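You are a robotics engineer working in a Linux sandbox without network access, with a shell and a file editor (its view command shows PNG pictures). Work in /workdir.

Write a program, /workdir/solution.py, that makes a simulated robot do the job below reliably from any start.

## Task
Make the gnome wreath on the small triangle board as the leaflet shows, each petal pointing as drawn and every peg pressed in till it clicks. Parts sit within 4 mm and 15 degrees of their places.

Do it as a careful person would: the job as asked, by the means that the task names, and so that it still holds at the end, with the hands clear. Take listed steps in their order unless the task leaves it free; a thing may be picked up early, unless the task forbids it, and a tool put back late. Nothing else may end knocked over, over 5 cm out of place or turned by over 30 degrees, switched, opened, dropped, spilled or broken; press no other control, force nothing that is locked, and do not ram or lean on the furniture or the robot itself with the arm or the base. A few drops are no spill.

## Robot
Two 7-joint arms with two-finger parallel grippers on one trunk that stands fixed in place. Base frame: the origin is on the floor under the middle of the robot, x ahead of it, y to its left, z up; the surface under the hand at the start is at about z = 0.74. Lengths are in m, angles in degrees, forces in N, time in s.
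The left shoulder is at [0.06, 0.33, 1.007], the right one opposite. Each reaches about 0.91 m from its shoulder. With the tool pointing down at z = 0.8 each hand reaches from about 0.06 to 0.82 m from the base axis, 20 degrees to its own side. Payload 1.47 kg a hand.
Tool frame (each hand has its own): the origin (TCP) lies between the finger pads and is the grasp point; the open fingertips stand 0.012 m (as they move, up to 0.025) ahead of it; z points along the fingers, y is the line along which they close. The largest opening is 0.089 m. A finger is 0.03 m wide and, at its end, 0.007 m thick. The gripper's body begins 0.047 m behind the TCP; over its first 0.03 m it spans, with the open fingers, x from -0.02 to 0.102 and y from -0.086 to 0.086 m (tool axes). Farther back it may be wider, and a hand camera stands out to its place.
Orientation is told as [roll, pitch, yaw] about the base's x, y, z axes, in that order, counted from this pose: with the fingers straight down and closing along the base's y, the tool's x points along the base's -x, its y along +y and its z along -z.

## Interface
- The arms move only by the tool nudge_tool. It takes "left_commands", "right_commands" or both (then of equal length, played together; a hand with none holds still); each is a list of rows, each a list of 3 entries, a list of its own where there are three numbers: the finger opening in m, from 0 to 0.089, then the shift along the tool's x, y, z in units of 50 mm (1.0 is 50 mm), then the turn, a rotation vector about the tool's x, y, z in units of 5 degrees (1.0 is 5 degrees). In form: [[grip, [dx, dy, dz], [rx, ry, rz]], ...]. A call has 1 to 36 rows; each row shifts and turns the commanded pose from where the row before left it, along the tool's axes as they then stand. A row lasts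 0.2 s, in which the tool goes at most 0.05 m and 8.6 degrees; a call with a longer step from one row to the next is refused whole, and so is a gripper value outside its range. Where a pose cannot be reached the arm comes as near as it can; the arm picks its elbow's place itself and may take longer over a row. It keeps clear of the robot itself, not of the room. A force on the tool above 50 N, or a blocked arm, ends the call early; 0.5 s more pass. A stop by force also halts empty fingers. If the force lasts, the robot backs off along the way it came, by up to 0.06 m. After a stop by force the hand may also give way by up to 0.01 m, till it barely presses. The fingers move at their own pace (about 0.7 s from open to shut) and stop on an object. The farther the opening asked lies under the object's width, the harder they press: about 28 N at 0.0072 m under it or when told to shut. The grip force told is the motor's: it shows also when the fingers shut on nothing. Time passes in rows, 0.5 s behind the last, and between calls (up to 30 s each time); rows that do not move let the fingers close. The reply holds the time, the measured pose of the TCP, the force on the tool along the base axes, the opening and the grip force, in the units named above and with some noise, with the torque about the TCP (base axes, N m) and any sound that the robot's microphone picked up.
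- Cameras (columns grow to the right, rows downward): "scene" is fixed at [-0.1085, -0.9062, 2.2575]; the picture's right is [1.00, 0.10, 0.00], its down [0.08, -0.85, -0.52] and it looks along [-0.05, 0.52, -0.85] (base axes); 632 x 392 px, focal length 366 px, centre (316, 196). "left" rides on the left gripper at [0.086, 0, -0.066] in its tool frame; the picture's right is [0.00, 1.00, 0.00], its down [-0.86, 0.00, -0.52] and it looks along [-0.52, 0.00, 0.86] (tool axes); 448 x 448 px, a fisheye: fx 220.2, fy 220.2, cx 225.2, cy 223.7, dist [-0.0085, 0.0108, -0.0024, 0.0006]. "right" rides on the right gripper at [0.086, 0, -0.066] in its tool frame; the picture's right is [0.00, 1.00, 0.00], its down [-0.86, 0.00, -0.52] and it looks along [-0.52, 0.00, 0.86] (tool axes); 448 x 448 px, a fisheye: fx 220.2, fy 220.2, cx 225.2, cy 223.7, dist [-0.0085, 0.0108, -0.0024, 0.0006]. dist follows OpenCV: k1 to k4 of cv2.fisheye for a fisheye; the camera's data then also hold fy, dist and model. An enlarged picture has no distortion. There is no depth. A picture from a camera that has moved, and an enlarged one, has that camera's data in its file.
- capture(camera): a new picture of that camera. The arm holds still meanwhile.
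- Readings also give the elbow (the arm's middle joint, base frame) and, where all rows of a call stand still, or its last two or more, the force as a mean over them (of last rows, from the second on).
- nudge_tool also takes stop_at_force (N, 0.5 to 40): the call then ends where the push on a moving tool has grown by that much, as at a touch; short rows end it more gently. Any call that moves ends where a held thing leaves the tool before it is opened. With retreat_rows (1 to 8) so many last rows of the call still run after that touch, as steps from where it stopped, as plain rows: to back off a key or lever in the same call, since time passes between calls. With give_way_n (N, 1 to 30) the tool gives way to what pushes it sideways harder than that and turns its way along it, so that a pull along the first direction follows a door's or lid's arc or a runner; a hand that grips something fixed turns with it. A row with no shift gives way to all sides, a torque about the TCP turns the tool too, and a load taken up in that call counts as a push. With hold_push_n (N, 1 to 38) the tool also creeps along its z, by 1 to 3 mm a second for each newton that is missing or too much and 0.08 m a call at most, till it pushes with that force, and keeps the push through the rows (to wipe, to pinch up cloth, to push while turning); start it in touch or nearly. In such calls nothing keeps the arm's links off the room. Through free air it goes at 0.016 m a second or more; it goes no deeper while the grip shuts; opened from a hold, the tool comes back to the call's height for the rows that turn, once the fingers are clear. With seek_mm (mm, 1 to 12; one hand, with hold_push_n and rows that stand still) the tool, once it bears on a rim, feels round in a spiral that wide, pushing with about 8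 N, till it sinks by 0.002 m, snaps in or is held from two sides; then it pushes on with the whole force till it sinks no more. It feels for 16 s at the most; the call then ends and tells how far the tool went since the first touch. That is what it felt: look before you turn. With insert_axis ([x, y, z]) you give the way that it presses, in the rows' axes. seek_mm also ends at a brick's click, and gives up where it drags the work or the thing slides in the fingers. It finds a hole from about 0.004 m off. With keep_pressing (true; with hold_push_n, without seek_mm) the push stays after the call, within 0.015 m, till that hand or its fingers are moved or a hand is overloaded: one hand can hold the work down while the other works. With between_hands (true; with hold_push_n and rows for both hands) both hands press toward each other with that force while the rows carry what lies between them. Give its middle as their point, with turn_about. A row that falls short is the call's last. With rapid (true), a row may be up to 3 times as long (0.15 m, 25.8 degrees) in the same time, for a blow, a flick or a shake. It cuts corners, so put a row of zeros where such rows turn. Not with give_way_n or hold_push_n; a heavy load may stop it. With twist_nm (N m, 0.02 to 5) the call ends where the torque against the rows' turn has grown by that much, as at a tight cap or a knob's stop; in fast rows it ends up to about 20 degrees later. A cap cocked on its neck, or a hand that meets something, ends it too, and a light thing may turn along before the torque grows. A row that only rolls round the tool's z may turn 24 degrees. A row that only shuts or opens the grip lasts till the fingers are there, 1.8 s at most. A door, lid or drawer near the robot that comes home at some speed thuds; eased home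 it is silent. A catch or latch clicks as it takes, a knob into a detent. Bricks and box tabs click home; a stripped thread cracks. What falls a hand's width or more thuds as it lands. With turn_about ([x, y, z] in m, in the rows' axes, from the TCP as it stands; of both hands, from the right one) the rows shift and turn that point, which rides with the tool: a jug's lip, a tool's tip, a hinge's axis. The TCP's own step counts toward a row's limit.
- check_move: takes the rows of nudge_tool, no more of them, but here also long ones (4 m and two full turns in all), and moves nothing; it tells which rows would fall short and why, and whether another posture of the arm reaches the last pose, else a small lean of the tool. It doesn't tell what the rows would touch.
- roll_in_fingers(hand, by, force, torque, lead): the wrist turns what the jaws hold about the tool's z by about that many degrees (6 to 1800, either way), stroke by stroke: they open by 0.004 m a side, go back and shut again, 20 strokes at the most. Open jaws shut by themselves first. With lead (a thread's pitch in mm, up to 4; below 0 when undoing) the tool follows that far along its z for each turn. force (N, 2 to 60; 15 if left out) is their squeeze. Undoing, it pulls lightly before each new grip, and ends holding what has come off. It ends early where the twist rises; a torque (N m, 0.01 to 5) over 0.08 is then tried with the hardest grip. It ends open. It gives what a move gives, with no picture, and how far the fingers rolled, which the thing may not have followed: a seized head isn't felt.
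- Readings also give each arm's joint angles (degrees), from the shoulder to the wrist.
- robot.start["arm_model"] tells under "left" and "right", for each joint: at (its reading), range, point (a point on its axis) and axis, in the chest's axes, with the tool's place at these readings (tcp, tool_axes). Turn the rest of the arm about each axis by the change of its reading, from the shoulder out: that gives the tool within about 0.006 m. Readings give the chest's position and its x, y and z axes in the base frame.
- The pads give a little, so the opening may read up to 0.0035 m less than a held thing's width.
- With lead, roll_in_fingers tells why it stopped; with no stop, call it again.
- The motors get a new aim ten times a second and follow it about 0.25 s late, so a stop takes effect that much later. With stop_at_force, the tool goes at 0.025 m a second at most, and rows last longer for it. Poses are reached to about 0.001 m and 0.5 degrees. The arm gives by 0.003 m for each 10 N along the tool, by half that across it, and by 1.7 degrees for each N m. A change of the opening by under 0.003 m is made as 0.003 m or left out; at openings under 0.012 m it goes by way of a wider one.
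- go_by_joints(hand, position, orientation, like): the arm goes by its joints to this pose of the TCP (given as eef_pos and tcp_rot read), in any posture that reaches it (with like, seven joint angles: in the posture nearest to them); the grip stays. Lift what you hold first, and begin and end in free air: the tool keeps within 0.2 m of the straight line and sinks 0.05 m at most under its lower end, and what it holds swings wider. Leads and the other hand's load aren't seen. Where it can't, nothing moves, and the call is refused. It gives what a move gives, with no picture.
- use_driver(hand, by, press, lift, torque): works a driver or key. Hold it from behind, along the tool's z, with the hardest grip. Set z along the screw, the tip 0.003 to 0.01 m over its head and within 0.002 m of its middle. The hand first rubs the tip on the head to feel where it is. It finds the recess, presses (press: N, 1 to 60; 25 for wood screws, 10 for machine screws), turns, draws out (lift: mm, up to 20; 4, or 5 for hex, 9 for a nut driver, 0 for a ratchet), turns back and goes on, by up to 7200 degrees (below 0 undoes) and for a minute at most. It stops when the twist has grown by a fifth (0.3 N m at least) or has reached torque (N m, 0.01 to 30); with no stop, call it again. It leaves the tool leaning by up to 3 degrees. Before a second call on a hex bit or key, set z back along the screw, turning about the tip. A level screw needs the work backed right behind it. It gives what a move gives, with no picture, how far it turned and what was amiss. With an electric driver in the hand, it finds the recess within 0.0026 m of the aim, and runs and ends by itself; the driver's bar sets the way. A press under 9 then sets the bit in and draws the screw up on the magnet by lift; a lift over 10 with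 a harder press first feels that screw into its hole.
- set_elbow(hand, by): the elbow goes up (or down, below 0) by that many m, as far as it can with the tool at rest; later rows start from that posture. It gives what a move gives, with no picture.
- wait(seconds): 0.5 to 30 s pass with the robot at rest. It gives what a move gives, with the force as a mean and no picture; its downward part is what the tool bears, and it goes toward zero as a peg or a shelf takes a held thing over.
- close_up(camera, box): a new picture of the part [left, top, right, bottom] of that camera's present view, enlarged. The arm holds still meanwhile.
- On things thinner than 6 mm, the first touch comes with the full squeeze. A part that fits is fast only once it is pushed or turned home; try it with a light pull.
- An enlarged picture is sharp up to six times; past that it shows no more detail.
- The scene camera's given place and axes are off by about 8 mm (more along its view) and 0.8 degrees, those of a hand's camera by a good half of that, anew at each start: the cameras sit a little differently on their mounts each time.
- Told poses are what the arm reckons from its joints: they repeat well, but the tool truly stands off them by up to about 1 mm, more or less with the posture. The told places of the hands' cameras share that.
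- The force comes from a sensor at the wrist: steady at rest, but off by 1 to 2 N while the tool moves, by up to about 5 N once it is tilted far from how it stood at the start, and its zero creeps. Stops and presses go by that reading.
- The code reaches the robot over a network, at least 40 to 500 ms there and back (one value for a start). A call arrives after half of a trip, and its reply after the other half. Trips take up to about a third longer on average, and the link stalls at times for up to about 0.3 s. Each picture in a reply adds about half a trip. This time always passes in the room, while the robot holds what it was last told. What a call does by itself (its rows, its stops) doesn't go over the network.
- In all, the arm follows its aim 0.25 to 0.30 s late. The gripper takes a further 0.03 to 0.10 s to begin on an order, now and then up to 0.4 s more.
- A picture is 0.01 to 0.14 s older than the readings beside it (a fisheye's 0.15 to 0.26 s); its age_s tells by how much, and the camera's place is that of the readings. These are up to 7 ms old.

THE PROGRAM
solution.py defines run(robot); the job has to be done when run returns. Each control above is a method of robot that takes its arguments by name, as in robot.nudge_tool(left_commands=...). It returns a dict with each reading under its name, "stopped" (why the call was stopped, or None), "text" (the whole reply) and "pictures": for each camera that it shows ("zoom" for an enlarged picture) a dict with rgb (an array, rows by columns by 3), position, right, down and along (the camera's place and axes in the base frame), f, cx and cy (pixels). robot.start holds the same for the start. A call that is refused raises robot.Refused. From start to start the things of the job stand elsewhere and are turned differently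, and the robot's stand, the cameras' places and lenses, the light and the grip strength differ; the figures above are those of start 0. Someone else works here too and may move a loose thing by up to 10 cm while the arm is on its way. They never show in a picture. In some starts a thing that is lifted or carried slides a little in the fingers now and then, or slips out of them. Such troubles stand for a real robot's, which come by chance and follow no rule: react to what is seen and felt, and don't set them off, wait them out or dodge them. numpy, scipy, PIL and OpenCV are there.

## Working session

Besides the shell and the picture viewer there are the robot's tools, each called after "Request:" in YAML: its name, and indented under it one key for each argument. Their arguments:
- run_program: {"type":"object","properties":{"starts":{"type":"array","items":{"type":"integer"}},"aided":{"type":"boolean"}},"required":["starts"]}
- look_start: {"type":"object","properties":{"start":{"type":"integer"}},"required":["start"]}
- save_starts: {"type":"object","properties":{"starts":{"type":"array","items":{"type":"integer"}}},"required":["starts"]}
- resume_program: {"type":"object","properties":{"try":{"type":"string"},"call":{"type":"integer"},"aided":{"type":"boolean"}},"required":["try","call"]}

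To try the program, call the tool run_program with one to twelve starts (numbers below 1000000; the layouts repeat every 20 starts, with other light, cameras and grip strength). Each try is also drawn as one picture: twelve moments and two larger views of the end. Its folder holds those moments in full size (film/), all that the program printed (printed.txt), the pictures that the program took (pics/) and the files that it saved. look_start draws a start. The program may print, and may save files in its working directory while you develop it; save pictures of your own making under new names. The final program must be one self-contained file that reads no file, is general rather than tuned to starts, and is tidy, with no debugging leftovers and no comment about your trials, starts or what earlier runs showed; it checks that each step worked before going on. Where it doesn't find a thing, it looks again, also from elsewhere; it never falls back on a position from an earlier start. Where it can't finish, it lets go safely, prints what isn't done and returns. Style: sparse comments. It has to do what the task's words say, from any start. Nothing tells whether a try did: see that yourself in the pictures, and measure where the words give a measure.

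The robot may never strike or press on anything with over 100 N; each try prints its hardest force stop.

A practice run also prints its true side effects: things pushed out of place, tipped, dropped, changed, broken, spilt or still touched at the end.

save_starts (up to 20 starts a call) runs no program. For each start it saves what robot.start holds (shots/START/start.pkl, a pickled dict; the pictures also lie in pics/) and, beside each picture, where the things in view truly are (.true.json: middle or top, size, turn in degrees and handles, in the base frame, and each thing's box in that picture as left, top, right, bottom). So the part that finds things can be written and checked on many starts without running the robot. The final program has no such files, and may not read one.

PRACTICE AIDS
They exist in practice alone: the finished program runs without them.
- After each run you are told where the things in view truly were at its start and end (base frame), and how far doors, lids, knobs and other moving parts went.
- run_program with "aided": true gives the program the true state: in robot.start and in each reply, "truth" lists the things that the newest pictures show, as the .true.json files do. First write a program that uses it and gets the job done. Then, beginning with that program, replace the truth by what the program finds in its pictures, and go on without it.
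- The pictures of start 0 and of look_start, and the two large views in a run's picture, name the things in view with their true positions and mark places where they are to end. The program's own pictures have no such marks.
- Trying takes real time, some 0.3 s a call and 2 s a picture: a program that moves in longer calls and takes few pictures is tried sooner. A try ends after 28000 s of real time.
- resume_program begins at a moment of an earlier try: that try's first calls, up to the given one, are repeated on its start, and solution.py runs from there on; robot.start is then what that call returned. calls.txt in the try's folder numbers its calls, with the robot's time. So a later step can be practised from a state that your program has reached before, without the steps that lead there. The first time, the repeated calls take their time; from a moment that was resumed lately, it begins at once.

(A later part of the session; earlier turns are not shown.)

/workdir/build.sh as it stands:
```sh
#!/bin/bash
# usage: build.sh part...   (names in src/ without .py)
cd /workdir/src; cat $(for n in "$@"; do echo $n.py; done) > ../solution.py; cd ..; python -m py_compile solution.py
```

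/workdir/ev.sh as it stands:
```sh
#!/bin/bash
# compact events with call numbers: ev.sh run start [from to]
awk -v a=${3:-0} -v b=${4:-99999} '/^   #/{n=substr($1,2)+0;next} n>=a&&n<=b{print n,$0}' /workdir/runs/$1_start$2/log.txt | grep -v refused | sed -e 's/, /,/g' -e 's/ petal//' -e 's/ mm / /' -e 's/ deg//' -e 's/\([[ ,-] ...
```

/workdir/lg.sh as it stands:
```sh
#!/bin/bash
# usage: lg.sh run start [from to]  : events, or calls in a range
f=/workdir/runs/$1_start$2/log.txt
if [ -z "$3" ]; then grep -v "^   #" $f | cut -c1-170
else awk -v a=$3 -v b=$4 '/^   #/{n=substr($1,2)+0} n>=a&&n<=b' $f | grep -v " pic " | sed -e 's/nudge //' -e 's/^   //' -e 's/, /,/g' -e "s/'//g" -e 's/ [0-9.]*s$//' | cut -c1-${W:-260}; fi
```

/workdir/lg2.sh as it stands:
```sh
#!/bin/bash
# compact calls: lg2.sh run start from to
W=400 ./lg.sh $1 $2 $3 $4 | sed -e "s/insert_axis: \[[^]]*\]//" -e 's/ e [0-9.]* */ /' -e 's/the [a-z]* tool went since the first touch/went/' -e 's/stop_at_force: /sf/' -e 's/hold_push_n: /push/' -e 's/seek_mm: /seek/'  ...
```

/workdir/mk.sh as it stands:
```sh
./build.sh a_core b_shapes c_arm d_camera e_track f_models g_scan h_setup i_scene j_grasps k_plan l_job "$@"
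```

Request:
run_program:
  starts: [57,42]

```text
start 57: the program ran to its end; ended at 532 s after 299 calls; force stops 0; side effects: none; picture: runs/030_start57/film.png
truly, at the start (base frame, m): white peg petal middle [0.291, -0.175, 0.768], turned -95.0 degrees; white peg petal middle [0.359, -0.25, 0.782], turned -90.0 degrees; white peg petal middle [0.413, -0.25, 0.782], turned -90.0 degrees; white peg petal middle [0.467, -0.25, 0.782], turned -90.0 degrees; white peg petal middle [0.576, -0.232, 0.77], turned 2.0 degrees; white peg petal middle [0.517, -0.165, 0.768], turned 16.0 degrees; white peg petal middle [0.396, -0.157, 0.768], turned 176.0 degrees; white peg petal middle [0.386, -0.357, 0.782], turned -90.0 degrees; white peg petal middle [0.44, -0.357, 0.782], turned -90.0 degrees; white peg petal middle [0.494, -0.357, 0.782], turned -90.0 degrees; white peg petal middle [0.623, -0.32, 0.761], turned 167.0 degrees; red peg petal middle [0.295, 0.497, 0.761], turned 121.0 degrees; red peg petal middle [0.38, 0.42, 0.782], turned -90.0 degrees; red peg petal middle [0.44, 0.42, 0.782], turned -90.0 degrees; red peg petal middle [0.5, 0.42, 0.782], turned -90.0 degrees; red peg petal middle [0.597, 0.412, 0.749], turned 102.0 degrees
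truly, at the end (base frame, m): white peg petal middle [0.257, -0.159, 0.757], turned -98.0 degrees; white peg petal middle [0.359, -0.25, 0.782], turned -90.0 degrees; white peg petal middle [0.413, -0.25, 0.782], turned -90.0 degrees; white peg petal middle [0.467, -0.25, 0.782], turned -90.0 degrees; white peg petal middle [0.616, -0.251, 0.761], turned -18.0 degrees; white peg petal middle [0.523, -0.148, 0.752], turned -23.0 degrees; white peg petal middle [0.403, -0.144, 0.769], turned 168.0 degrees; white peg petal middle [0.386, -0.357, 0.782], turned -90.0 degrees; white peg petal middle [0.44, -0.357, 0.782], turned -90.0 degrees; white peg petal middle [0.494, -0.357, 0.782], turned -90.0 degrees; white peg petal middle [0.638, -0.333, 0.761], turned 177.0 degrees; red peg petal middle [0.295, 0.497, 0.761], turned 121.0 degrees; red peg petal middle [0.38, 0.42, 0.782], turned -90.0 degrees; red peg petal middle [0.44, 0.42, 0.782], turned -90.0 degrees; red peg petal middle [0.5, 0.42, 0.782], turned -90.0 degrees; red peg petal middle [0.597, 0.412, 0.749], turned 102.0 degrees
white petal stem [ 0.3 -1.  -0. ] [33.3, 6.6, 0.0] mm [0, 0, 0] deg False
white petal stem [ 0.1  1.  -0. ] [34.0, -0.4, 0.0] mm [0, 0, 0] deg False
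white petal stem [ 0.  -1.  -0.2] [34.8, 0.6, 0.0] mm [0, 0, 0] deg False
white petal stem [-1.   0.1 -0. ] [-34.8, -4.7, 0.0] mm [0, 0, 0] deg False
white petal stem [-0.4  0.1 -0.9] [15.4, -12.8, -0.4] mm [0, 0, 10] deg True
#299 Not pressed in: 5 x white petal, 4 x white petal, 1 x brim, 1 x nose, 2 x white petal, 2 x

start 42: the program ran to its end; ended at 483 s after 291 calls; force stops 0; side effects: none; picture: runs/030_start42/film.png
truly, at the start (base frame, m): white peg petal middle [0.305, -0.35, 0.782], turned -90.0 degrees; white peg petal middle [0.359, -0.35, 0.782], turned -90.0 degrees; white peg petal middle [0.413, -0.35, 0.782], turned -90.0 degrees; white peg petal middle [0.548, -0.258, 0.768], turned -2.0 degrees; white peg petal middle [0.462, -0.268, 0.768], turned 177.0 degrees; white peg petal middle [0.627, -0.342, 0.765], turned -176.0 degrees; white peg petal middle [0.332, -0.457, 0.782], turned -90.0 degrees; white peg petal middle [0.386, -0.457, 0.782], turned -90.0 degrees; white peg petal middle [0.44, -0.457, 0.782], turned -90.0 degrees; white peg petal middle [0.494, -0.457, 0.782], turned -90.0 degrees; white peg petal middle [0.548, -0.457, 0.782], turned -90.0 degrees; red peg petal middle [0.301, 0.374, 0.768], turned -46.0 degrees; red peg petal middle [0.38, 0.32, 0.782], turned -90.0 degrees; red peg petal middle [0.44, 0.32, 0.782], turned -90.0 degrees; red peg petal middle [0.5, 0.32, 0.782], turned -90.0 degrees; red peg petal middle [0.599, 0.335, 0.763], turned -132.0 degrees
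truly, at the end (base frame, m): white peg petal middle [0.305, -0.35, 0.782], turned -90.0 degrees; white peg petal middle [0.359, -0.35, 0.782], turned -90.0 degrees; white peg petal middle [0.413, -0.35, 0.782], turned -90.0 degrees; white peg petal middle [0.574, -0.273, 0.768], turned -19.0 degrees; white peg petal middle [0.455, -0.263, 0.768], turned 172.0 degrees; white peg petal middle [0.595, -0.342, 0.767], turned -180.0 degrees; white peg petal middle [0.332, -0.457, 0.782], turned -90.0 degrees; white peg petal middle [0.386, -0.457, 0.782], turned -90.0 degrees; white peg petal middle [0.44, -0.457, 0.782], turned -90.0 degrees; white peg petal middle [0.494, -0.457, 0.782], turned -90.0 degrees; white peg petal middle [0.548, -0.457, 0.782], turned -90.0 degrees; red peg petal middle [0.303, 0.377, 0.768], turned -50.0 degrees; red peg petal middle [0.38, 0.32, 0.782], turned -90.0 degrees; red peg petal middle [0.44, 0.32, 0.782], turned -90.0 degrees; red peg petal middle [0.5, 0.32, 0.782], turned -90.0 degrees; red peg petal middle [0.621, 0.32, 0.761], turned -160.0 degrees
white petal stem [-0. -1. -0.] [33.3, -9.2, 0.0] mm [0, 0, 0] deg False
white petal stem [ 0.1  1.  -0. ] [-7.3, 4.9, -0.7] mm [0, 0, -6] deg True
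white petal stem [-0.4  0.6 -0.7] [-30.9, 0.3, 2.5] mm [-1, 4, -5] deg True
red petal stem [-0.7 -0.7 -0. ] [16.7, 3.3, 0.0] mm [0, 0, 0] deg False
red petal stem [-0.   0.3 -1. ] [33.6, -7.4, 0.0] mm [0, 0, 0] deg False
#291 Not pressed in: 5 x white petal, 4 x white petal, 1 x brim, 1 x nose, 2 x white petal, 2 x
```

```bash
cd /workdir && ./ev.sh 030 57 | grep -E "LOOKFOR|!!|PUSH" && ./ev.sh 030 42 | grep -E "LOOKFOR|!!|PUSH"; grep -n "push_aside\|def pushing\|follow_tray\|def doubt" src/[a-l]_*.py
```

```text
113 PUSH white [ .517 -.165 .77 ]
141 LOOKFOR [ .551 -.158 .77 ] 1 []
153 PUSH white [ .396 -.157 .768]
181 LOOKFOR [ .43 -.157 .768] 1 []
192 PUSH white [ .577 -.232 .772]
220 LOOKFOR [ .612 -.231 .772] 1 []
232 PUSH white [ .293 -.174 .77 ]
267 LOOKFOR [ .258 -.179 .77 ] 1 []
281 PUSH white [ .622 -.32 .761]
299 !! Not pressed in: 5 x white,4 x white petal,1 x brim,1 x nose,2 x white petal,2 x red petal,3 x red petal,1 x pompo
112 PUSH white [ .548 -.257 .769]
140 LOOKFOR [ .582 -.267 .769] 1 []
151 PUSH white [ .462 -.267 .768]
182 PUSH white [ .625 -.341 .764]
212 PUSH red [.301 .374 .768]
249 LOOKFOR [.318 .377 .768] 1 []
261 PUSH red [.6 .336 .763]
290 LOOKFOR [.634 .328 .763] 1 []
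291 !! Not pressed in: 5 x white,4 x white petal,1 x brim,1 x nose,2 x white petal,2 x red petal,3 x red petal,1 x pompo
src/i_scene.py:93:    def follow_tray(self, views, near):
src/i_scene.py:179:    def doubt(self, kind, T, things, close):
src/k_plan.py:163:    def pushing(self, part):
src/l_job.py:91:        self.scene.follow_tray(views[::2], apply(self.scene.kit, -0.3 * Y))
src/l_job.py:114:        self.scene.follow_tray(views, spot)
src/l_job.py:180:            self.push_aside(part)
src/l_job.py:226:    def push_aside(self, part):
```

```bash
cd /workdir && ./mk.sh dev_log dev_job && cp solution.py sol_031.py && python3 -m pyflakes solution.py 2>/dev/null | head; free -m | head -2
```

```text
               total        used        free      shared  buff/cache   available
Mem:            3984         366        3621          13         241        3618
```

Request:
run_program:
  starts: [67,62,77,78,60,63,65,66,68,70]

```text
start 67: the program ran to its end; ended at 2131 s after 916 calls; force stops 0; side effects: none; picture: runs/031_start67/film.png
truly, at the start (base frame, m): white peg petal middle [0.255, -0.25, 0.782], turned -90.0 degrees; white peg petal middle [0.309, -0.25, 0.782], turned -90.0 degrees; white peg petal middle [0.363, -0.25, 0.782], turned -90.0 degrees; white peg petal middle [0.417, -0.25, 0.782], turned -90.0 degrees; white peg petal middle [0.535, -0.238, 0.769], turned -169.0 degrees; white peg petal middle [0.415, -0.167, 0.768], turned -179.0 degrees; white peg petal middle [0.282, -0.357, 0.782], turned -90.0 degrees; white peg petal middle [0.336, -0.357, 0.782], turned -90.0 degrees; white peg petal middle [0.39, -0.357, 0.782], turned -90.0 degrees; white peg petal middle [0.444, -0.357, 0.782], turned -90.0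 degrees; white peg petal middle [0.547, -0.364, 0.763], turned -25.0 degrees; red peg petal middle [0.275, 0.492, 0.749], turned -47.0 degrees; red peg petal middle [0.33, 0.42, 0.782], turned -90.0 degrees; red peg petal middle [0.39, 0.42, 0.782], turned -90.0 degrees; red peg petal middle [0.45, 0.42, 0.782], turned -90.0 degrees; red peg petal middle [0.51, 0.42, 0.782], turned -90.0 degrees
truly, at the end (base frame, m): white peg petal middle [0.444, -0.033, 0.781], turned -90.0 degrees; white peg petal middle [0.459, -0.073, 0.781], turned -86.0 degrees; white peg petal middle [0.413, -0.086, 0.781], turned -90.0 degrees; white peg petal middle [0.347, -0.127, 0.781], turned -90.0 degrees; white peg petal middle [0.391, -0.138, 0.781], turned -91.0 degrees; white peg petal middle [0.482, -0.113, 0.781], turned -85.0 degrees; white peg petal middle [0.336, -0.034, 0.781], turned -90.0 degrees; white peg petal middle [0.325, -0.074, 0.781], turned -90.0 degrees; white peg petal middle [0.369, -0.086, 0.781], turned -90.0 degrees; white peg petal middle [0.303, -0.114, 0.781], turned -90.0 degrees; white peg petal middle [0.435, -0.126, 0.781], turned -90.0 degrees; red peg petal middle [0.343, 0.117, 0.781], turned -88.0 degrees; red peg petal middle [0.439, 0.117, 0.781], turned -95.0 degrees; red peg petal middle [0.389, 0.117, 0.781], turned -88.0 degrees; red peg petal middle [0.413, 0.157, 0.781], turned -90.0 degrees; red peg petal middle [0.367, 0.157, 0.781], turned -90.0 degrees
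#384 the white petal slipped out
#641 the red petal slipped out
#791 the red petal didn't find its hole
#916 The wreath is done.

start 62: the program ran to its end; ended at 1891 s after 818 calls; force stops 0; side effects: none; picture: runs/031_start62/film.png
truly, at the start (base frame, m): white peg petal middle [0.305, -0.35, 0.782], turned -90.0 degrees; white peg petal middle [0.359, -0.35, 0.782], turned -90.0 degrees; white peg petal middle [0.413, -0.35, 0.782], turned -90.0 degrees; white peg petal middle [0.548, -0.258, 0.768], turned -2.0 degrees; white peg petal middle [0.462, -0.268, 0.768], turned 177.0 degrees; white peg petal middle [0.627, -0.342, 0.765], turned -176.0 degrees; white peg petal middle [0.332, -0.457, 0.782], turned -90.0 degrees; white peg petal middle [0.386, -0.457, 0.782], turned -90.0 degrees; white peg petal middle [0.44, -0.457, 0.782], turned -90.0 degrees; white peg petal middle [0.494, -0.457, 0.782], turned -90.0 degrees; white peg petal middle [0.548, -0.457, 0.782], turned -90.0 degrees; red peg petal middle [0.301, 0.374, 0.768], turned -46.0 degrees; red peg petal middle [0.38, 0.32, 0.782], turned -90.0 degrees; red peg petal middle [0.44, 0.32, 0.782], turned -90.0 degrees; red peg petal middle [0.5, 0.32, 0.782], turned -90.0 degrees; red peg petal middle [0.599, 0.335, 0.763], turned -132.0 degrees
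truly, at the end (base frame, m): white peg petal middle [0.39, -0.13, 0.781], turned -89.0 degrees; white peg petal middle [0.51, -0.169, 0.781], turned -89.0 degrees; white peg petal middle [0.466, -0.182, 0.781], turned -89.0 degrees; white peg petal middle [0.444, -0.235, 0.781], turned -89.0 degrees; white peg petal middle [0.355, -0.21, 0.781], turned -91.0 degrees; white peg petal middle [0.488, -0.222, 0.781], turned -90.0 degrees; white peg petal middle [0.497, -0.129, 0.781], turned -90.0 degrees; white peg petal middle [0.377, -0.17, 0.781], turned -90.0 degrees; white peg petal middle [0.421, -0.183, 0.781], turned -90.0 degrees; white peg petal middle [0.399, -0.223, 0.781], turned -90.0 degrees; white peg petal middle [0.532, -0.209, 0.781], turned -89.0 degrees; red peg petal middle [0.399, 0.021, 0.781], turned -94.0 degrees; red peg petal middle [0.488, 0.021, 0.781], turned -89.0 degrees; red peg petal middle [0.419, 0.061, 0.781], turned -90.0 degrees; red peg petal middle [0.443, 0.021, 0.781], turned -91.0 degrees; red peg petal middle [0.466, 0.061, 0.781], turned -91.0 degrees
#818 The wreath is done.

start 77: the program ran to its end; ended at 1968 s after 923 calls; force stops 0; side effects: none; picture: runs/031_start77/film.png
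truly, at the start (base frame, m): white peg petal middle [0.291, -0.175, 0.768], turned -95.0 degrees; white peg petal middle [0.359, -0.25, 0.782], turned -90.0 degrees; white peg petal middle [0.413, -0.25, 0.782], turned -90.0 degrees; white peg petal middle [0.467, -0.25, 0.782], turned -90.0 degrees; white peg petal middle [0.576, -0.232, 0.77], turned 2.0 degrees; white peg petal middle [0.517, -0.165, 0.768], turned 16.0 degrees; white peg petal middle [0.396, -0.157, 0.768], turned 176.0 degrees; white peg petal middle [0.386, -0.357, 0.782], turned -90.0 degrees; white peg petal middle [0.44, -0.357, 0.782], turned -90.0 degrees; white peg petal middle [0.494, -0.357, 0.782], turned -90.0 degrees; white peg petal middle [0.623, -0.32, 0.761], turned 167.0 degrees; red peg petal middle [0.295, 0.497, 0.761], turned 121.0 degrees; red peg petal middle [0.38, 0.42, 0.782], turned -90.0 degrees; red peg petal middle [0.44, 0.42, 0.782], turned -90.0 degrees; red peg petal middle [0.5, 0.42, 0.782], turned -90.0 degrees; red peg petal middle [0.597, 0.412, 0.749], turned 102.0 degrees
truly, at the end (base frame, m): white peg petal middle [0.398, -0.125, 0.781], turned -90.0 degrees; white peg petal middle [0.496, -0.032, 0.781], turned -91.0 degrees; white peg petal middle [0.464, -0.085, 0.781], turned -91.0 degrees; white peg petal middle [0.42, -0.085, 0.781], turned -90.0 degrees; white peg petal middle [0.53, -0.113, 0.781], turned -90.0 degrees; white peg petal middle [0.353, -0.112, 0.781], turned -92.0 degrees; white peg petal middle [0.442, -0.137, 0.781], turned -89.0 degrees; white peg petal middle [0.388, -0.032, 0.781], turned -91.0 degrees; white peg petal middle [0.508, -0.072, 0.781], turned -91.0 degrees; white peg petal middle [0.376, -0.072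, 0.781], turned -90.0 degrees; white peg petal middle [0.487, -0.125, 0.781], turned -89.0 degrees; red peg petal middle [0.467, 0.158, 0.781], turned -91.0 degrees; red peg petal middle [0.491, 0.118, 0.781], turned -93.0 degrees; red peg petal middle [0.421, 0.159, 0.781], turned -91.0 degrees; red peg petal middle [0.447, 0.118, 0.781], turned -95.0 degrees; red peg petal middle [0.398, 0.119, 0.781], turned -91.0 degrees
#923 The wreath is done.

start 78: the program ran to its end; ended at 1722 s after 877 calls; force stops 0; side effects: none; picture: runs/031_start78/film.png
truly, at the start (base frame, m): white peg petal middle [0.255, -0.4, 0.782], turned -90.0 degrees; white peg petal middle [0.309, -0.4, 0.782], turned -90.0 degrees; white peg petal middle [0.363, -0.4, 0.782], turned -90.0 degrees; white peg petal middle [0.438, -0.32, 0.753], turned -28.0 degrees; white peg petal middle [0.343, -0.307, 0.768], turned 177.0 degrees; white peg petal middle [0.581, -0.466, 0.757], turned -101.0 degrees; white peg petal middle [0.282, -0.507, 0.782], turned -90.0 degrees; white peg petal middle [0.336, -0.507, 0.782], turned -90.0 degrees; white peg petal middle [0.39, -0.507, 0.782], turned -90.0 degrees; white peg petal middle [0.444, -0.507, 0.782], turned -90.0 degrees; white peg petal middle [0.498, -0.427, 0.753], turned 31.0 degrees; red peg petal middle [0.27, 0.27, 0.782], turned -90.0 degrees; red peg petal middle [0.33, 0.27, 0.782], turned -90.0 degrees; red peg petal middle [0.39, 0.27, 0.782], turned -90.0 degrees; red peg petal middle [0.45, 0.27, 0.782], turned -90.0 degrees; red peg petal middle [0.543, 0.271, 0.768], turned -111.0 degrees
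truly, at the end (base frame, m): white peg petal middle [0.324, -0.225, 0.781], turned -91.0 degrees; white peg petal middle [0.369, -0.238, 0.781], turned -90.0 degrees; white peg petal middle [0.347, -0.278, 0.781], turned -90.0 degrees; white peg petal middle [0.436, -0.278, 0.781], turned -89.0 degrees; white peg petal middle [0.479, -0.265, 0.781], turned -90.0 degrees; white peg petal middle [0.391, -0.29, 0.781], turned -90.0 degrees; white peg petal middle [0.457, -0.225, 0.781], turned -90.0 degrees; white peg petal middle [0.413, -0.238, 0.781], turned -90.0 degrees; white peg petal middle [0.303, -0.265, 0.781], turned -90.0 degrees; white peg petal middle [0.445, -0.185, 0.781], turned -90.0 degrees; white peg petal middle [0.337, -0.185, 0.781], turned -90.0 degrees; red peg petal middle [0.346, -0.034, 0.781], turned -91.0 degrees; red peg petal middle [0.438, -0.034, 0.781], turned -92.0 degrees; red peg petal middle [0.367, 0.006, 0.781], turned -90.0 degrees; red peg petal middle [0.39, -0.034, 0.781], turned -89.0 degrees; red peg petal middle [0.413, 0.006, 0.781], turned -89.0 degrees
#524 the white petal slipped out
#877 The wreath is done.

start 60: the program ran to its end; ended at 1594 s after 814 calls; force stops 0; side effects: none; picture: runs/031_start60/film.png
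truly, at the start (base frame, m): white peg petal middle [0.343, -0.216, 0.768], turned -81.0 degrees; white peg petal middle [0.409, -0.3, 0.782], turned -90.0 degrees; white peg petal middle [0.463, -0.3, 0.782], turned -90.0 degrees; white peg petal middle [0.517, -0.3, 0.782], turned -90.0 degrees; white peg petal middle [0.571, -0.3, 0.782], turned -90.0 degrees; white peg petal middle [0.667, -0.236, 0.761], turned 121.0 degrees; white peg petal middle [0.382, -0.407, 0.782], turned -90.0 degrees; white peg petal middle [0.436, -0.407, 0.782], turned -90.0 degrees; white peg petal middle [0.49, -0.407, 0.782], turned -90.0 degrees; white peg petal middle [0.544, -0.407, 0.782], turned -90.0 degrees; white peg petal middle [0.598, -0.407, 0.782], turned -90.0 degrees; red peg petal middle [0.37, 0.37, 0.782], turned -90.0 degrees; red peg petal middle [0.43, 0.37, 0.782], turned -90.0 degrees; red peg petal middle [0.49, 0.37, 0.782], turned -90.0 degrees; red peg petal middle [0.55, 0.37, 0.782], turned -90.0 degrees; red peg petal middle [0.665, 0.361, 0.761], turned -66.0 degrees
truly, at the end (base frame, m): white peg petal middle [0.492, -0.187, 0.781], turned -90.0 degrees; white peg petal middle [0.404, -0.162, 0.781], turned -90.0 degrees; white peg petal middle [0.448, -0.175, 0.781], turned -90.0 degrees; white peg petal middle [0.469, -0.135, 0.781], turned -90.0 degrees; white peg petal middle [0.58, -0.161, 0.781], turned -90.0 degrees; white peg petal middle [0.535, -0.175, 0.781], turned -91.0 degrees; white peg petal middle [0.438, -0.082, 0.781], turned -90.0 degrees; white peg petal middle [0.546, -0.082, 0.781], turned -90.0 degrees; white peg petal middle [0.426, -0.122, 0.781], turned -90.0 degrees; white peg petal middle [0.558, -0.122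, 0.781], turned -89.0 degrees; white peg petal middle [0.514, -0.135, 0.781], turned -90.0 degrees; red peg petal middle [0.447, 0.069, 0.781], turned -92.0 degrees; red peg petal middle [0.468, 0.109, 0.781], turned -90.0 degrees; red peg petal middle [0.492, 0.069, 0.781], turned -91.0 degrees; red peg petal middle [0.539, 0.069, 0.781], turned -92.0 degrees; red peg petal middle [0.514, 0.109, 0.781], turned -90.0 degrees
#208 the white petal slipped out
#814 The wreath is done.

start 63: the program ran to its end; ended at 1822 s after 835 calls; force stops 0; side effects: none; picture: runs/031_start63/film.png
truly, at the start (base frame, m): white peg petal middle [0.355, -0.25, 0.782], turned -90.0 degrees; white peg petal middle [0.409, -0.25, 0.782], turned -90.0 degrees; white peg petal middle [0.463, -0.25, 0.782], turned -90.0 degrees; white peg petal middle [0.517, -0.25, 0.782], turned -90.0 degrees; white peg petal middle [0.571, -0.25, 0.782], turned -90.0 degrees; white peg petal middle [0.654, -0.354, 0.748], turned 108.0 degrees; white peg petal middle [0.382, -0.357, 0.782], turned -90.0 degrees; white peg petal middle [0.436, -0.357, 0.782], turned -90.0 degrees; white peg petal middle [0.49, -0.357, 0.782], turned -90.0 degrees; white peg petal middle [0.544, -0.357, 0.782], turned -90.0 degrees; white peg petal middle [0.549, -0.142, 0.766], turned 149.0 degrees; red peg petal middle [0.37, 0.42, 0.782], turned -90.0 degrees; red peg petal middle [0.43, 0.42, 0.782], turned -90.0 degrees; red peg petal middle [0.49, 0.42, 0.782], turned -90.0 degrees; red peg petal middle [0.55, 0.42, 0.782], turned -90.0 degrees; red peg petal middle [0.664, 0.443, 0.749], turned -155.0 degrees
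truly, at the end (base frame, m): white peg petal middle [0.544, -0.032, 0.781], turned -90.0 degrees; white peg petal middle [0.489, -0.137, 0.781], turned -91.0 degrees; white peg petal middle [0.533, -0.125, 0.781], turned -90.0 degrees; white peg petal middle [0.512, -0.085, 0.781], turned -90.0 degrees; white peg petal middle [0.577, -0.112, 0.781], turned -90.0 degrees; white peg petal middle [0.445, -0.125, 0.781], turned -90.0 degrees; white peg petal middle [0.436, -0.032, 0.781], turned -90.0 degrees; white peg petal middle [0.423, -0.072, 0.781], turned -90.0 degrees; white peg petal middle [0.467, -0.085, 0.781], turned -90.0 degrees; white peg petal middle [0.556, -0.072, 0.781], turned -90.0 degrees; white peg petal middle [0.402, -0.112, 0.781], turned -90.0 degrees; red peg petal middle [0.537, 0.118, 0.781], turned -92.0 degrees; red peg petal middle [0.513, 0.158, 0.781], turned -90.0 degrees; red peg petal middle [0.466, 0.158, 0.781], turned -88.0 degrees; red peg petal middle [0.49, 0.118, 0.781], turned -90.0 degrees; red peg petal middle [0.445, 0.119, 0.781], turned -92.0 degrees
#181 the white petal slipped out
#835 The wreath is done.

start 65: the program ran to its end; ended at 1520 s after 779 calls; force stops 0; side effects: none; picture: runs/031_start65/film.png
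truly, at the start (base frame, m): white peg petal middle [0.255, -0.3, 0.782], turned -90.0 degrees; white peg petal middle [0.309, -0.3, 0.782], turned -90.0 degrees; white peg petal middle [0.363, -0.3, 0.782], turned -90.0 degrees; white peg petal middle [0.417, -0.3, 0.782], turned -90.0 degrees; white peg petal middle [0.539, -0.227, 0.761], turned 159.0 degrees; white peg petal middle [0.583, -0.373, 0.744], turned -106.0 degrees; white peg petal middle [0.282, -0.407, 0.782], turned -90.0 degrees; white peg petal middle [0.335, -0.2, 0.768], turned -176.0 degrees; white peg petal middle [0.39, -0.407, 0.782], turned -90.0 degrees; white peg petal middle [0.444, -0.407, 0.782], turned -90.0 degrees; white peg petal middle [0.498, -0.407, 0.782], turned -90.0 degrees; red peg petal middle [0.27, 0.37, 0.782], turned -90.0 degrees; red peg petal middle [0.33, 0.37, 0.782], turned -90.0 degrees; red peg petal middle [0.39, 0.37, 0.782], turned -90.0 degrees; red peg petal middle [0.45, 0.37, 0.782], turned -90.0 degrees; red peg petal middle [0.551, 0.401, 0.761], turned 4.0 degrees
truly, at the end (base frame, m): white peg petal middle [0.444, -0.083, 0.781], turned -90.0 degrees; white peg petal middle [0.324, -0.123, 0.781], turned -90.0 degrees; white peg petal middle [0.369, -0.136, 0.781], turned -89.0 degrees; white peg petal middle [0.303, -0.163, 0.781], turned -89.0 degrees; white peg petal middle [0.391, -0.188, 0.781], turned -90.0 degrees; white peg petal middle [0.347, -0.176, 0.781], turned -89.0 degrees; white peg petal middle [0.337, -0.083, 0.781], turned -90.0 degrees; white peg petal middle [0.435, -0.176, 0.781], turned -90.0 degrees; white peg petal middle [0.456, -0.123, 0.781], turned -90.0 degrees; white peg petal middle [0.413, -0.136,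 0.781], turned -90.0 degrees; white peg petal middle [0.478, -0.163, 0.781], turned -90.0 degrees; red peg petal middle [0.346, 0.068, 0.781], turned -92.0 degrees; red peg petal middle [0.439, 0.068, 0.781], turned -93.0 degrees; red peg petal middle [0.392, 0.068, 0.781], turned -92.0 degrees; red peg petal middle [0.413, 0.108, 0.781], turned -90.0 degrees; red peg petal middle [0.368, 0.108, 0.781], turned -90.0 degrees
#779 The wreath is done.

start 66: the program ran to its end; ended at 1645 s after 772 calls; force stops 0; side effects: none; picture: runs/031_start66/film.png
truly, at the start (base frame, m): white peg petal middle [0.355, -0.35, 0.782], turned -90.0 degrees; white peg petal middle [0.409, -0.35, 0.782], turned -90.0 degrees; white peg petal middle [0.463, -0.35, 0.782], turned -90.0 degrees; white peg petal middle [0.517, -0.35, 0.782], turned -90.0 degrees; white peg petal middle [0.529, -0.261, 0.768], turned 13.0 degrees; white peg petal middle [0.625, -0.35, 0.782], turned -90.0 degrees; white peg petal middle [0.382, -0.457, 0.782], turned -90.0 degrees; white peg petal middle [0.436, -0.457, 0.782], turned -90.0 degrees; white peg petal middle [0.49, -0.457, 0.782], turned -90.0 degrees; white peg petal middle [0.544, -0.457, 0.782], turned -90.0 degrees; white peg petal middle [0.66, -0.449, 0.761], turned 171.0 degrees; red peg petal middle [0.37, 0.32, 0.782], turned -90.0 degrees; red peg petal middle [0.43, 0.32, 0.782], turned -90.0 degrees; red peg petal middle [0.49, 0.32, 0.782], turned -90.0 degrees; red peg petal middle [0.55, 0.32, 0.782], turned -90.0 degrees; red peg petal middle [0.709, 0.285, 0.744], turned -130.0 degrees
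truly, at the end (base frame, m): white peg petal middle [0.438, -0.132, 0.781], turned -90.0 degrees; white peg petal middle [0.58, -0.213, 0.781], turned -90.0 degrees; white peg petal middle [0.404, -0.212, 0.781], turned -90.0 degrees; white peg petal middle [0.47, -0.186, 0.781], turned -90.0 degrees; white peg petal middle [0.448, -0.225, 0.781], turned -90.0 degrees; white peg petal middle [0.492, -0.238, 0.781], turned -91.0 degrees; white peg petal middle [0.546, -0.133, 0.781], turned -91.0 degrees; white peg petal middle [0.514, -0.186, 0.781], turned -91.0 degrees; white peg petal middle [0.426, -0.172, 0.781], turned -91.0 degrees; white peg petal middle [0.558, -0.173, 0.781], turned -91.0 degrees; white peg petal middle [0.536, -0.226, 0.781], turned -90.0 degrees; red peg petal middle [0.447, 0.018, 0.781], turned -90.0 degrees; red peg petal middle [0.539, 0.018, 0.781], turned -90.0 degrees; red peg petal middle [0.47, 0.058, 0.781], turned -91.0 degrees; red peg petal middle [0.494, 0.018, 0.781], turned -92.0 degrees; red peg petal middle [0.516, 0.058, 0.781], turned -90.0 degrees
#772 The wreath is done.

start 68: the program ran to its end; ended at 3250 s after 1670 calls; force stops 0; side effects: gn project is still touched; picture: runs/031_start68/film.png
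truly, at the start (base frame, m): white peg petal middle [0.291, -0.3, 0.768], turned -77.0 degrees; white peg petal middle [0.359, -0.35, 0.782], turned -90.0 degrees; white peg petal middle [0.413, -0.35, 0.782], turned -90.0 degrees; white peg petal middle [0.467, -0.35, 0.782], turned -90.0 degrees; white peg petal middle [0.521, -0.35, 0.782], turned -90.0 degrees; white peg petal middle [0.575, -0.35, 0.782], turned -90.0 degrees; white peg petal middle [0.332, -0.457, 0.782], turned -90.0 degrees; white peg petal middle [0.386, -0.457, 0.782], turned -90.0 degrees; white peg petal middle [0.475, -0.257, 0.768], turned -7.0 degrees; white peg petal middle [0.494, -0.457, 0.782], turned -90.0 degrees; white peg petal middle [0.583, -0.454, 0.771], turned -8.0 degrees; red peg petal middle [0.32, 0.32, 0.782], turned -90.0 degrees; red peg petal middle [0.38, 0.32, 0.782], turned -90.0 degrees; red peg petal middle [0.44, 0.32, 0.782], turned -90.0 degrees; red peg petal middle [0.5, 0.32, 0.782], turned -90.0 degrees; red peg petal middle [0.56, 0.32, 0.782], turned -90.0 degrees
truly, at the end (base frame, m): white peg petal middle [0.335, -0.253, 0.781], turned -96.0 degrees; white peg petal middle [0.277, -0.18, 0.781], turned -97.0 degrees; white peg petal middle [0.425, -0.238, 0.781], turned -97.0 degrees; white peg petal middle [0.379, -0.246, 0.781], turned -97.0 degrees; white peg petal middle [0.25, -0.217, 0.781], turned -97.0 degrees; white peg petal middle [0.408, -0.196, 0.781], turned -96.0 degrees; white peg petal middle [0.295, -0.142, 0.781], turned -94.0 degrees; white peg petal middle [0.402, -0.155, 0.781], turned -94.0 degrees; white peg petal middle [0.292, -0.235, 0.781], turned -97.0 degrees; white peg petal middle [0.362, -0.203, 0.781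], turned -97.0 degrees; white peg petal middle [0.319, -0.198, 0.781], turned -97.0 degrees; red peg petal middle [0.321, 0.006, 0.781], turned -100.0 degrees; red peg petal middle [0.411, -0.004, 0.781], turned -98.0 degrees; red peg petal middle [0.392, 0.038, 0.781], turned -97.0 degrees; red peg petal middle [0.347, 0.044, 0.781], turned -97.0 degrees; red peg petal middle [0.366, 0.001, 0.781], turned -99.0 degrees
#726 the snowflake slipped out
#1658 Giving up: too many tries at a snowflake.
#1670 Not pressed in: 1 x snowflake

start 70: the program ran to its end; ended at 2214 s after 974 calls; force stops 0; side effects: none; picture: runs/031_start70/film.png
truly, at the start (base frame, m): white peg petal middle [0.255, -0.4, 0.782], turned -90.0 degrees; white peg petal middle [0.309, -0.4, 0.782], turned -90.0 degrees; white peg petal middle [0.363, -0.4, 0.782], turned -90.0 degrees; white peg petal middle [0.33, -0.311, 0.769], turned 164.0 degrees; white peg petal middle [0.471, -0.4, 0.782], turned -90.0 degrees; white peg petal middle [0.547, -0.33, 0.761], turned 143.0 degrees; white peg petal middle [0.282, -0.507, 0.782], turned -90.0 degrees; white peg petal middle [0.336, -0.507, 0.782], turned -90.0 degrees; white peg petal middle [0.39, -0.507, 0.782], turned -90.0 degrees; white peg petal middle [0.444, -0.507, 0.782], turned -90.0 degrees; white peg petal middle [0.555, -0.496, 0.768], turned -28.0 degrees; red peg petal middle [0.27, 0.27, 0.782], turned -90.0 degrees; red peg petal middle [0.33, 0.27, 0.782], turned -90.0 degrees; red peg petal middle [0.39, 0.27, 0.782], turned -90.0 degrees; red peg petal middle [0.45, 0.27, 0.782], turned -90.0 degrees; red peg petal middle [0.609, 0.261, 0.743], turned -113.0 degrees
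truly, at the end (base frame, m): white peg petal middle [0.335, -0.187, 0.781], turned -91.0 degrees; white peg petal middle [0.323, -0.227, 0.781], turned -91.0 degrees; white peg petal middle [0.411, -0.24, 0.781], turned -90.0 degrees; white peg petal middle [0.433, -0.28, 0.781], turned -90.0 degrees; white peg petal middle [0.477, -0.267, 0.781], turned -90.0 degrees; white peg petal middle [0.345, -0.28, 0.781], turned -91.0 degrees; white peg petal middle [0.443, -0.187, 0.781], turned -90.0 degrees; white peg petal middle [0.456, -0.227, 0.781], turned -89.0 degrees; white peg petal middle [0.367, -0.24, 0.781], turned -90.0 degrees; white peg petal middle [0.301, -0.267, 0.781], turned -91.0 degrees; white peg petal middle [0.389, -0.292, 0.781], turned -91.0 degrees; red peg petal middle [0.346, -0.036, 0.781], turned -93.0 degrees; red peg petal middle [0.437, -0.036, 0.781], turned -92.0 degrees; red peg petal middle [0.367, 0.004, 0.781], turned -90.0 degrees; red peg petal middle [0.391, -0.036, 0.781], turned -92.0 degrees; red peg petal middle [0.413, 0.004, 0.781], turned -91.0 degrees
#155 the white petal slipped out
#974 The wreath is done.
```

```bash
cd /workdir; ./ev.sh 031 68 640 1000 | cut -c1-110; ./lg2.sh 031 68 700 745
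```

```text
641 LAST .56 [-2,1,] [0,0,-3]
646 === FILL red [-46,35,]
646 PICK red racked [.32 .322 .782] left p0 w25/42 at[2,0,6] z[,,-1] t0
648 LAST .74 [.2,-,-] [0,0,0]
663 INS .72 w20.0 [-1.2,.2,1.2] [0,-4,0]
663 PRESS left t3 goal [ .3946 -.0159 .7938]
665 BOARD .87 [-.2,,-] [0,0,0]
671 TAMP red
673 LAST .62 [-1.5,1.9,-] [0,0,-4]
678 === FILL pompom [,182,]
678 PICK pompom racked [.33 .14 .779] left p0 w38/55 at[0,0,14] z[,,-1] t0
680 LAST .70 [.4,-.1,] [0,0,0]
695 INS .73 w20.8 [-.7,.6,.2] [1,1,0]
695 PRESS left t1 goal [.4401 .1258 .8003]
698 BOARD .81 [.2,.5,-] [0,0,0]
704 === FILL snowflake [,,35]
717 EXAMINE snowflake [.626 .207 .755] True [-.2,-.1,-.2] [-1,0,0]
717 PICK snowflake loose [.626 .207 .755] left p0 w14/31 at[0,0,5] z[,,-1] t0
719 LAST .83 [-.1,-.6,-] [0,0,0]
726 !! the snowflake slipped out
737 LOOKFOR [.532 .065 .76 ] 1 []
737 EXAMINE snowflake [.532 .065 .76 ] False [,,] [0,0,0]
748 EXAMINE snowflake [.534 .05 .76 ] True [-,.2,-.6] [-1,-1,0]
748 PICK snowflake loose [.534 .05 .76 ] left p1 w44/61 at[0,0,4] z[,,1] t8 skew 16
750 LAST .85 [-.1,.4,] [0,0,0]
764 INS .62 w27.2 [-2.4,-.4,-2.6] [-137,66,18]
764 SETDOWN left snowflake
791 LOOKFOR [.669 .281 .757] 0 ['snowflake']
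791 EXAMINE snowflake [.669 .281 .757] False [,,] [0,0,0]
873 STOCK 0 19 ['snowflake'] [ .4407 -.0545 .7623] []
887 LOOKFOR [ .711 -.502 .74 ] 0 ['snowflake']
898 LOOKFOR [ .71 -.322 .74 ] 0 ['snowflake']
909 LOOKFOR [ .71 -.142 .74 ] 0 ['snowflake']
922 LOOKFOR [.71 .038 .74 ] 0 ['snowflake']
933 LOOKFOR [.71 .218 .74 ] 0 ['snowflake']
944 LOOKFOR [.71 .398 .74 ] 0 ['snowflake']
959 LOOKFOR [ .341 -.503 .74 ] 0 ['snowflake']
970 LOOKFOR [ .34 -.323 .74 ] 0 ['snowflake']
982 LOOKFOR [ .34 -.143 .74 ] 0 ['snowflake']
996 LOOKFOR [.34 .037 .74 ] 0 ['snowflake']
#700 1411.1 l 12 {sf6} [.4412,.1267,.8011] [1.0,-1.2,90.4] F [.3,-.5,1.9] w.0352  {stopped in row 12 (left hand): "the force on the tool changed by as much as was asked; the commanded pose n
#701 1412.2 l 2  [.4411,.1266,.7998] [.8,-1.3,90.3] F [-3.5,1.7,12.2] w.0352  {heard: snap}  
#702 1413.2 l 2  [.441,.1266,.7998] [.7,-1.3,90.3] F [-.7,-.1,4.5] w.0352  
#703 1414.6 l 3  [.441,.1266,.7998] [.7,-1.3,90.3] F [1.1,-1.0,1.2] w.0496  
#704 1415.9 l 3  [.4424,.1258,.8592] [.6,-1.2,90.4] F [1.6,-1.3,1.1] w.0496  
=== FILL snowflake [.0,.0,35.0]
#705 1420.4 l 14  [.3614,.5399,1.049] [-.1,.1,89.9] F [1.1,-1.0,1.2] w.0496  
#706 1425.3 go_by l 0  [.3604,.54,1.0503] [.2,-.1,90.1] F [1.1,-.8,1.3] w.0496  
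#707 1429.1 l 12  [.6261,.2074,.912] [-.2,-.3,9.9] F [1.2,-.9,1.0] w.0883  
#708 1431.2 l 3  [.6257,.2066,.9112] [-.2,-.3,9.9] F [1.2,-1.1,1.3] w.0883  
#710 1434.2 l 11  [.626,.2063,.9104] [.0,.2,80.0] F [1.2,-.9,.9] w.0883  
#712 1437.2 l 11  [.6259,.2067,.9106] [.0,.0,149.8] F [.9,-.9,1.1] w.0883  
#714 1440.2 l 11  [.6262,.207,.9109] [.0,.1,-140.0] F [1.1,-.8,1.1] w.0883  
#716 1443.2 l 11  [.626,.207,.9107] [.1,.0,-69.9] F [.9,-.6,1.2] w.0883  
EXAMINE snowflake [.626 0.207 0.755] True [-.2,-.1,-.2] mm [-1,0,0] deg
PICK snowflake loose [.626 0.207 0.755] left p0 w14/31 at[0,0,5] z[.0,.0,-1.0] tilt 0 skew 0
#718 1452.3 l 35  [.6254,.2065,.8522] [.6,.5,35.0] F [1.0,-.7,1.0] w.0317  
LAST 0.83 [-.1,-.6,-.0] mm [0,0,0] deg
#720 1453.6 l 2  [.6263,.2069,.8129] [.5,.4,35.0] F [.9,-.9,1.5] w.0317  
#721 1455.6 l 7 {sf8} [.625,.2059,.7819] [.6,.5,35.0] F [.6,-.5,.9] w.0317  
#722 1457.3 l 3  [.6254,.2064,.7823] [.5,.4,35.0] F [1.0,-.8,1.1] w.0136  
#723 1459.1 l 6 {sf12} [.6257,.2061,.8078] [.5,.4,35.0] F [1.0,-.7,.9] w.0136  
#724 1461.0 l 6 {sf12} [.6256,.2064,.8328] [.5,.4,35.0] F [.7,-1.0,.9] w.0136  
#725 1462.8 l 6  [.6253,.2066,.8823] [.5,.4,35.0] F [.8,-.7,.8] w.0136  
#726 1465.2 l 11  [.5317,.0651,.8764] [-29.4,30.5,41.6] F [1.1,-.6,1.0] w.0  {heard: thud,stopped in row 8 (left hand): the held thing left the tool; the commanded pose is now the measured o
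!! the snowflake slipped out; trying again
#727 1468.3 l 11  [.5322,.0652,.9106] [.0,-.1,10.2] F [1.2,-.8,1.3] w.0888  
#728 1469.5 l 3  [.5318,.0651,.9105] [.0,-.1,10.2] F [.7,-.6,1.0] w.0888  
#730 1472.5 l 11  [.5319,.0654,.9101] [.2,.0,79.7] F [1.0,-.8,1.1] w.0888  
#732 1475.5 l 11  [.5318,.0655,.9101] [.2,-.1,150.0] F [1.1,-.5,.8] w.0888  
#734 1478.6 l 11  [.5312,.0655,.9099] [.1,.1,-140.1] F [.9,-.6,1.0] w.0888  
#736 1481.6 l 11  [.5318,.0653,.9099] [.1,-.1,-70.1] F [1.1,-.6,1.0] w.0888  
LOOKFOR [.532 0.065 0.76 ] 1 []
EXAMINE snowflake [.532 0.065 0.76 ] False [.0,.0,.0] mm [0,0,0] deg
#738 1485.8 l 1  [.5341,.0498,.9107] [.1,.0,-70.1] F [.8,-.8,1.1] w.0888  
#739 1487.1 l 3  [.5337,.0497,.9106] [.1,-.1,-70.2] F [1.0,-.8,1.0] w.0888  
#741 1490.2 l 11  [.5344,.0495,.9096] [.1,.0,-139.9] F [.9,-.9,.8] w.0888  
#743 1493.2 l 11  [.5334,.0497,.9099] [.0,.0,150.0] F [.8,-1.0,1.0] w.0888  
#745 1496.2 l 11  [.5338,.0496,.9095] [-.1,-.1,80.0] F [.7,-.8,.9] w.0888  
```

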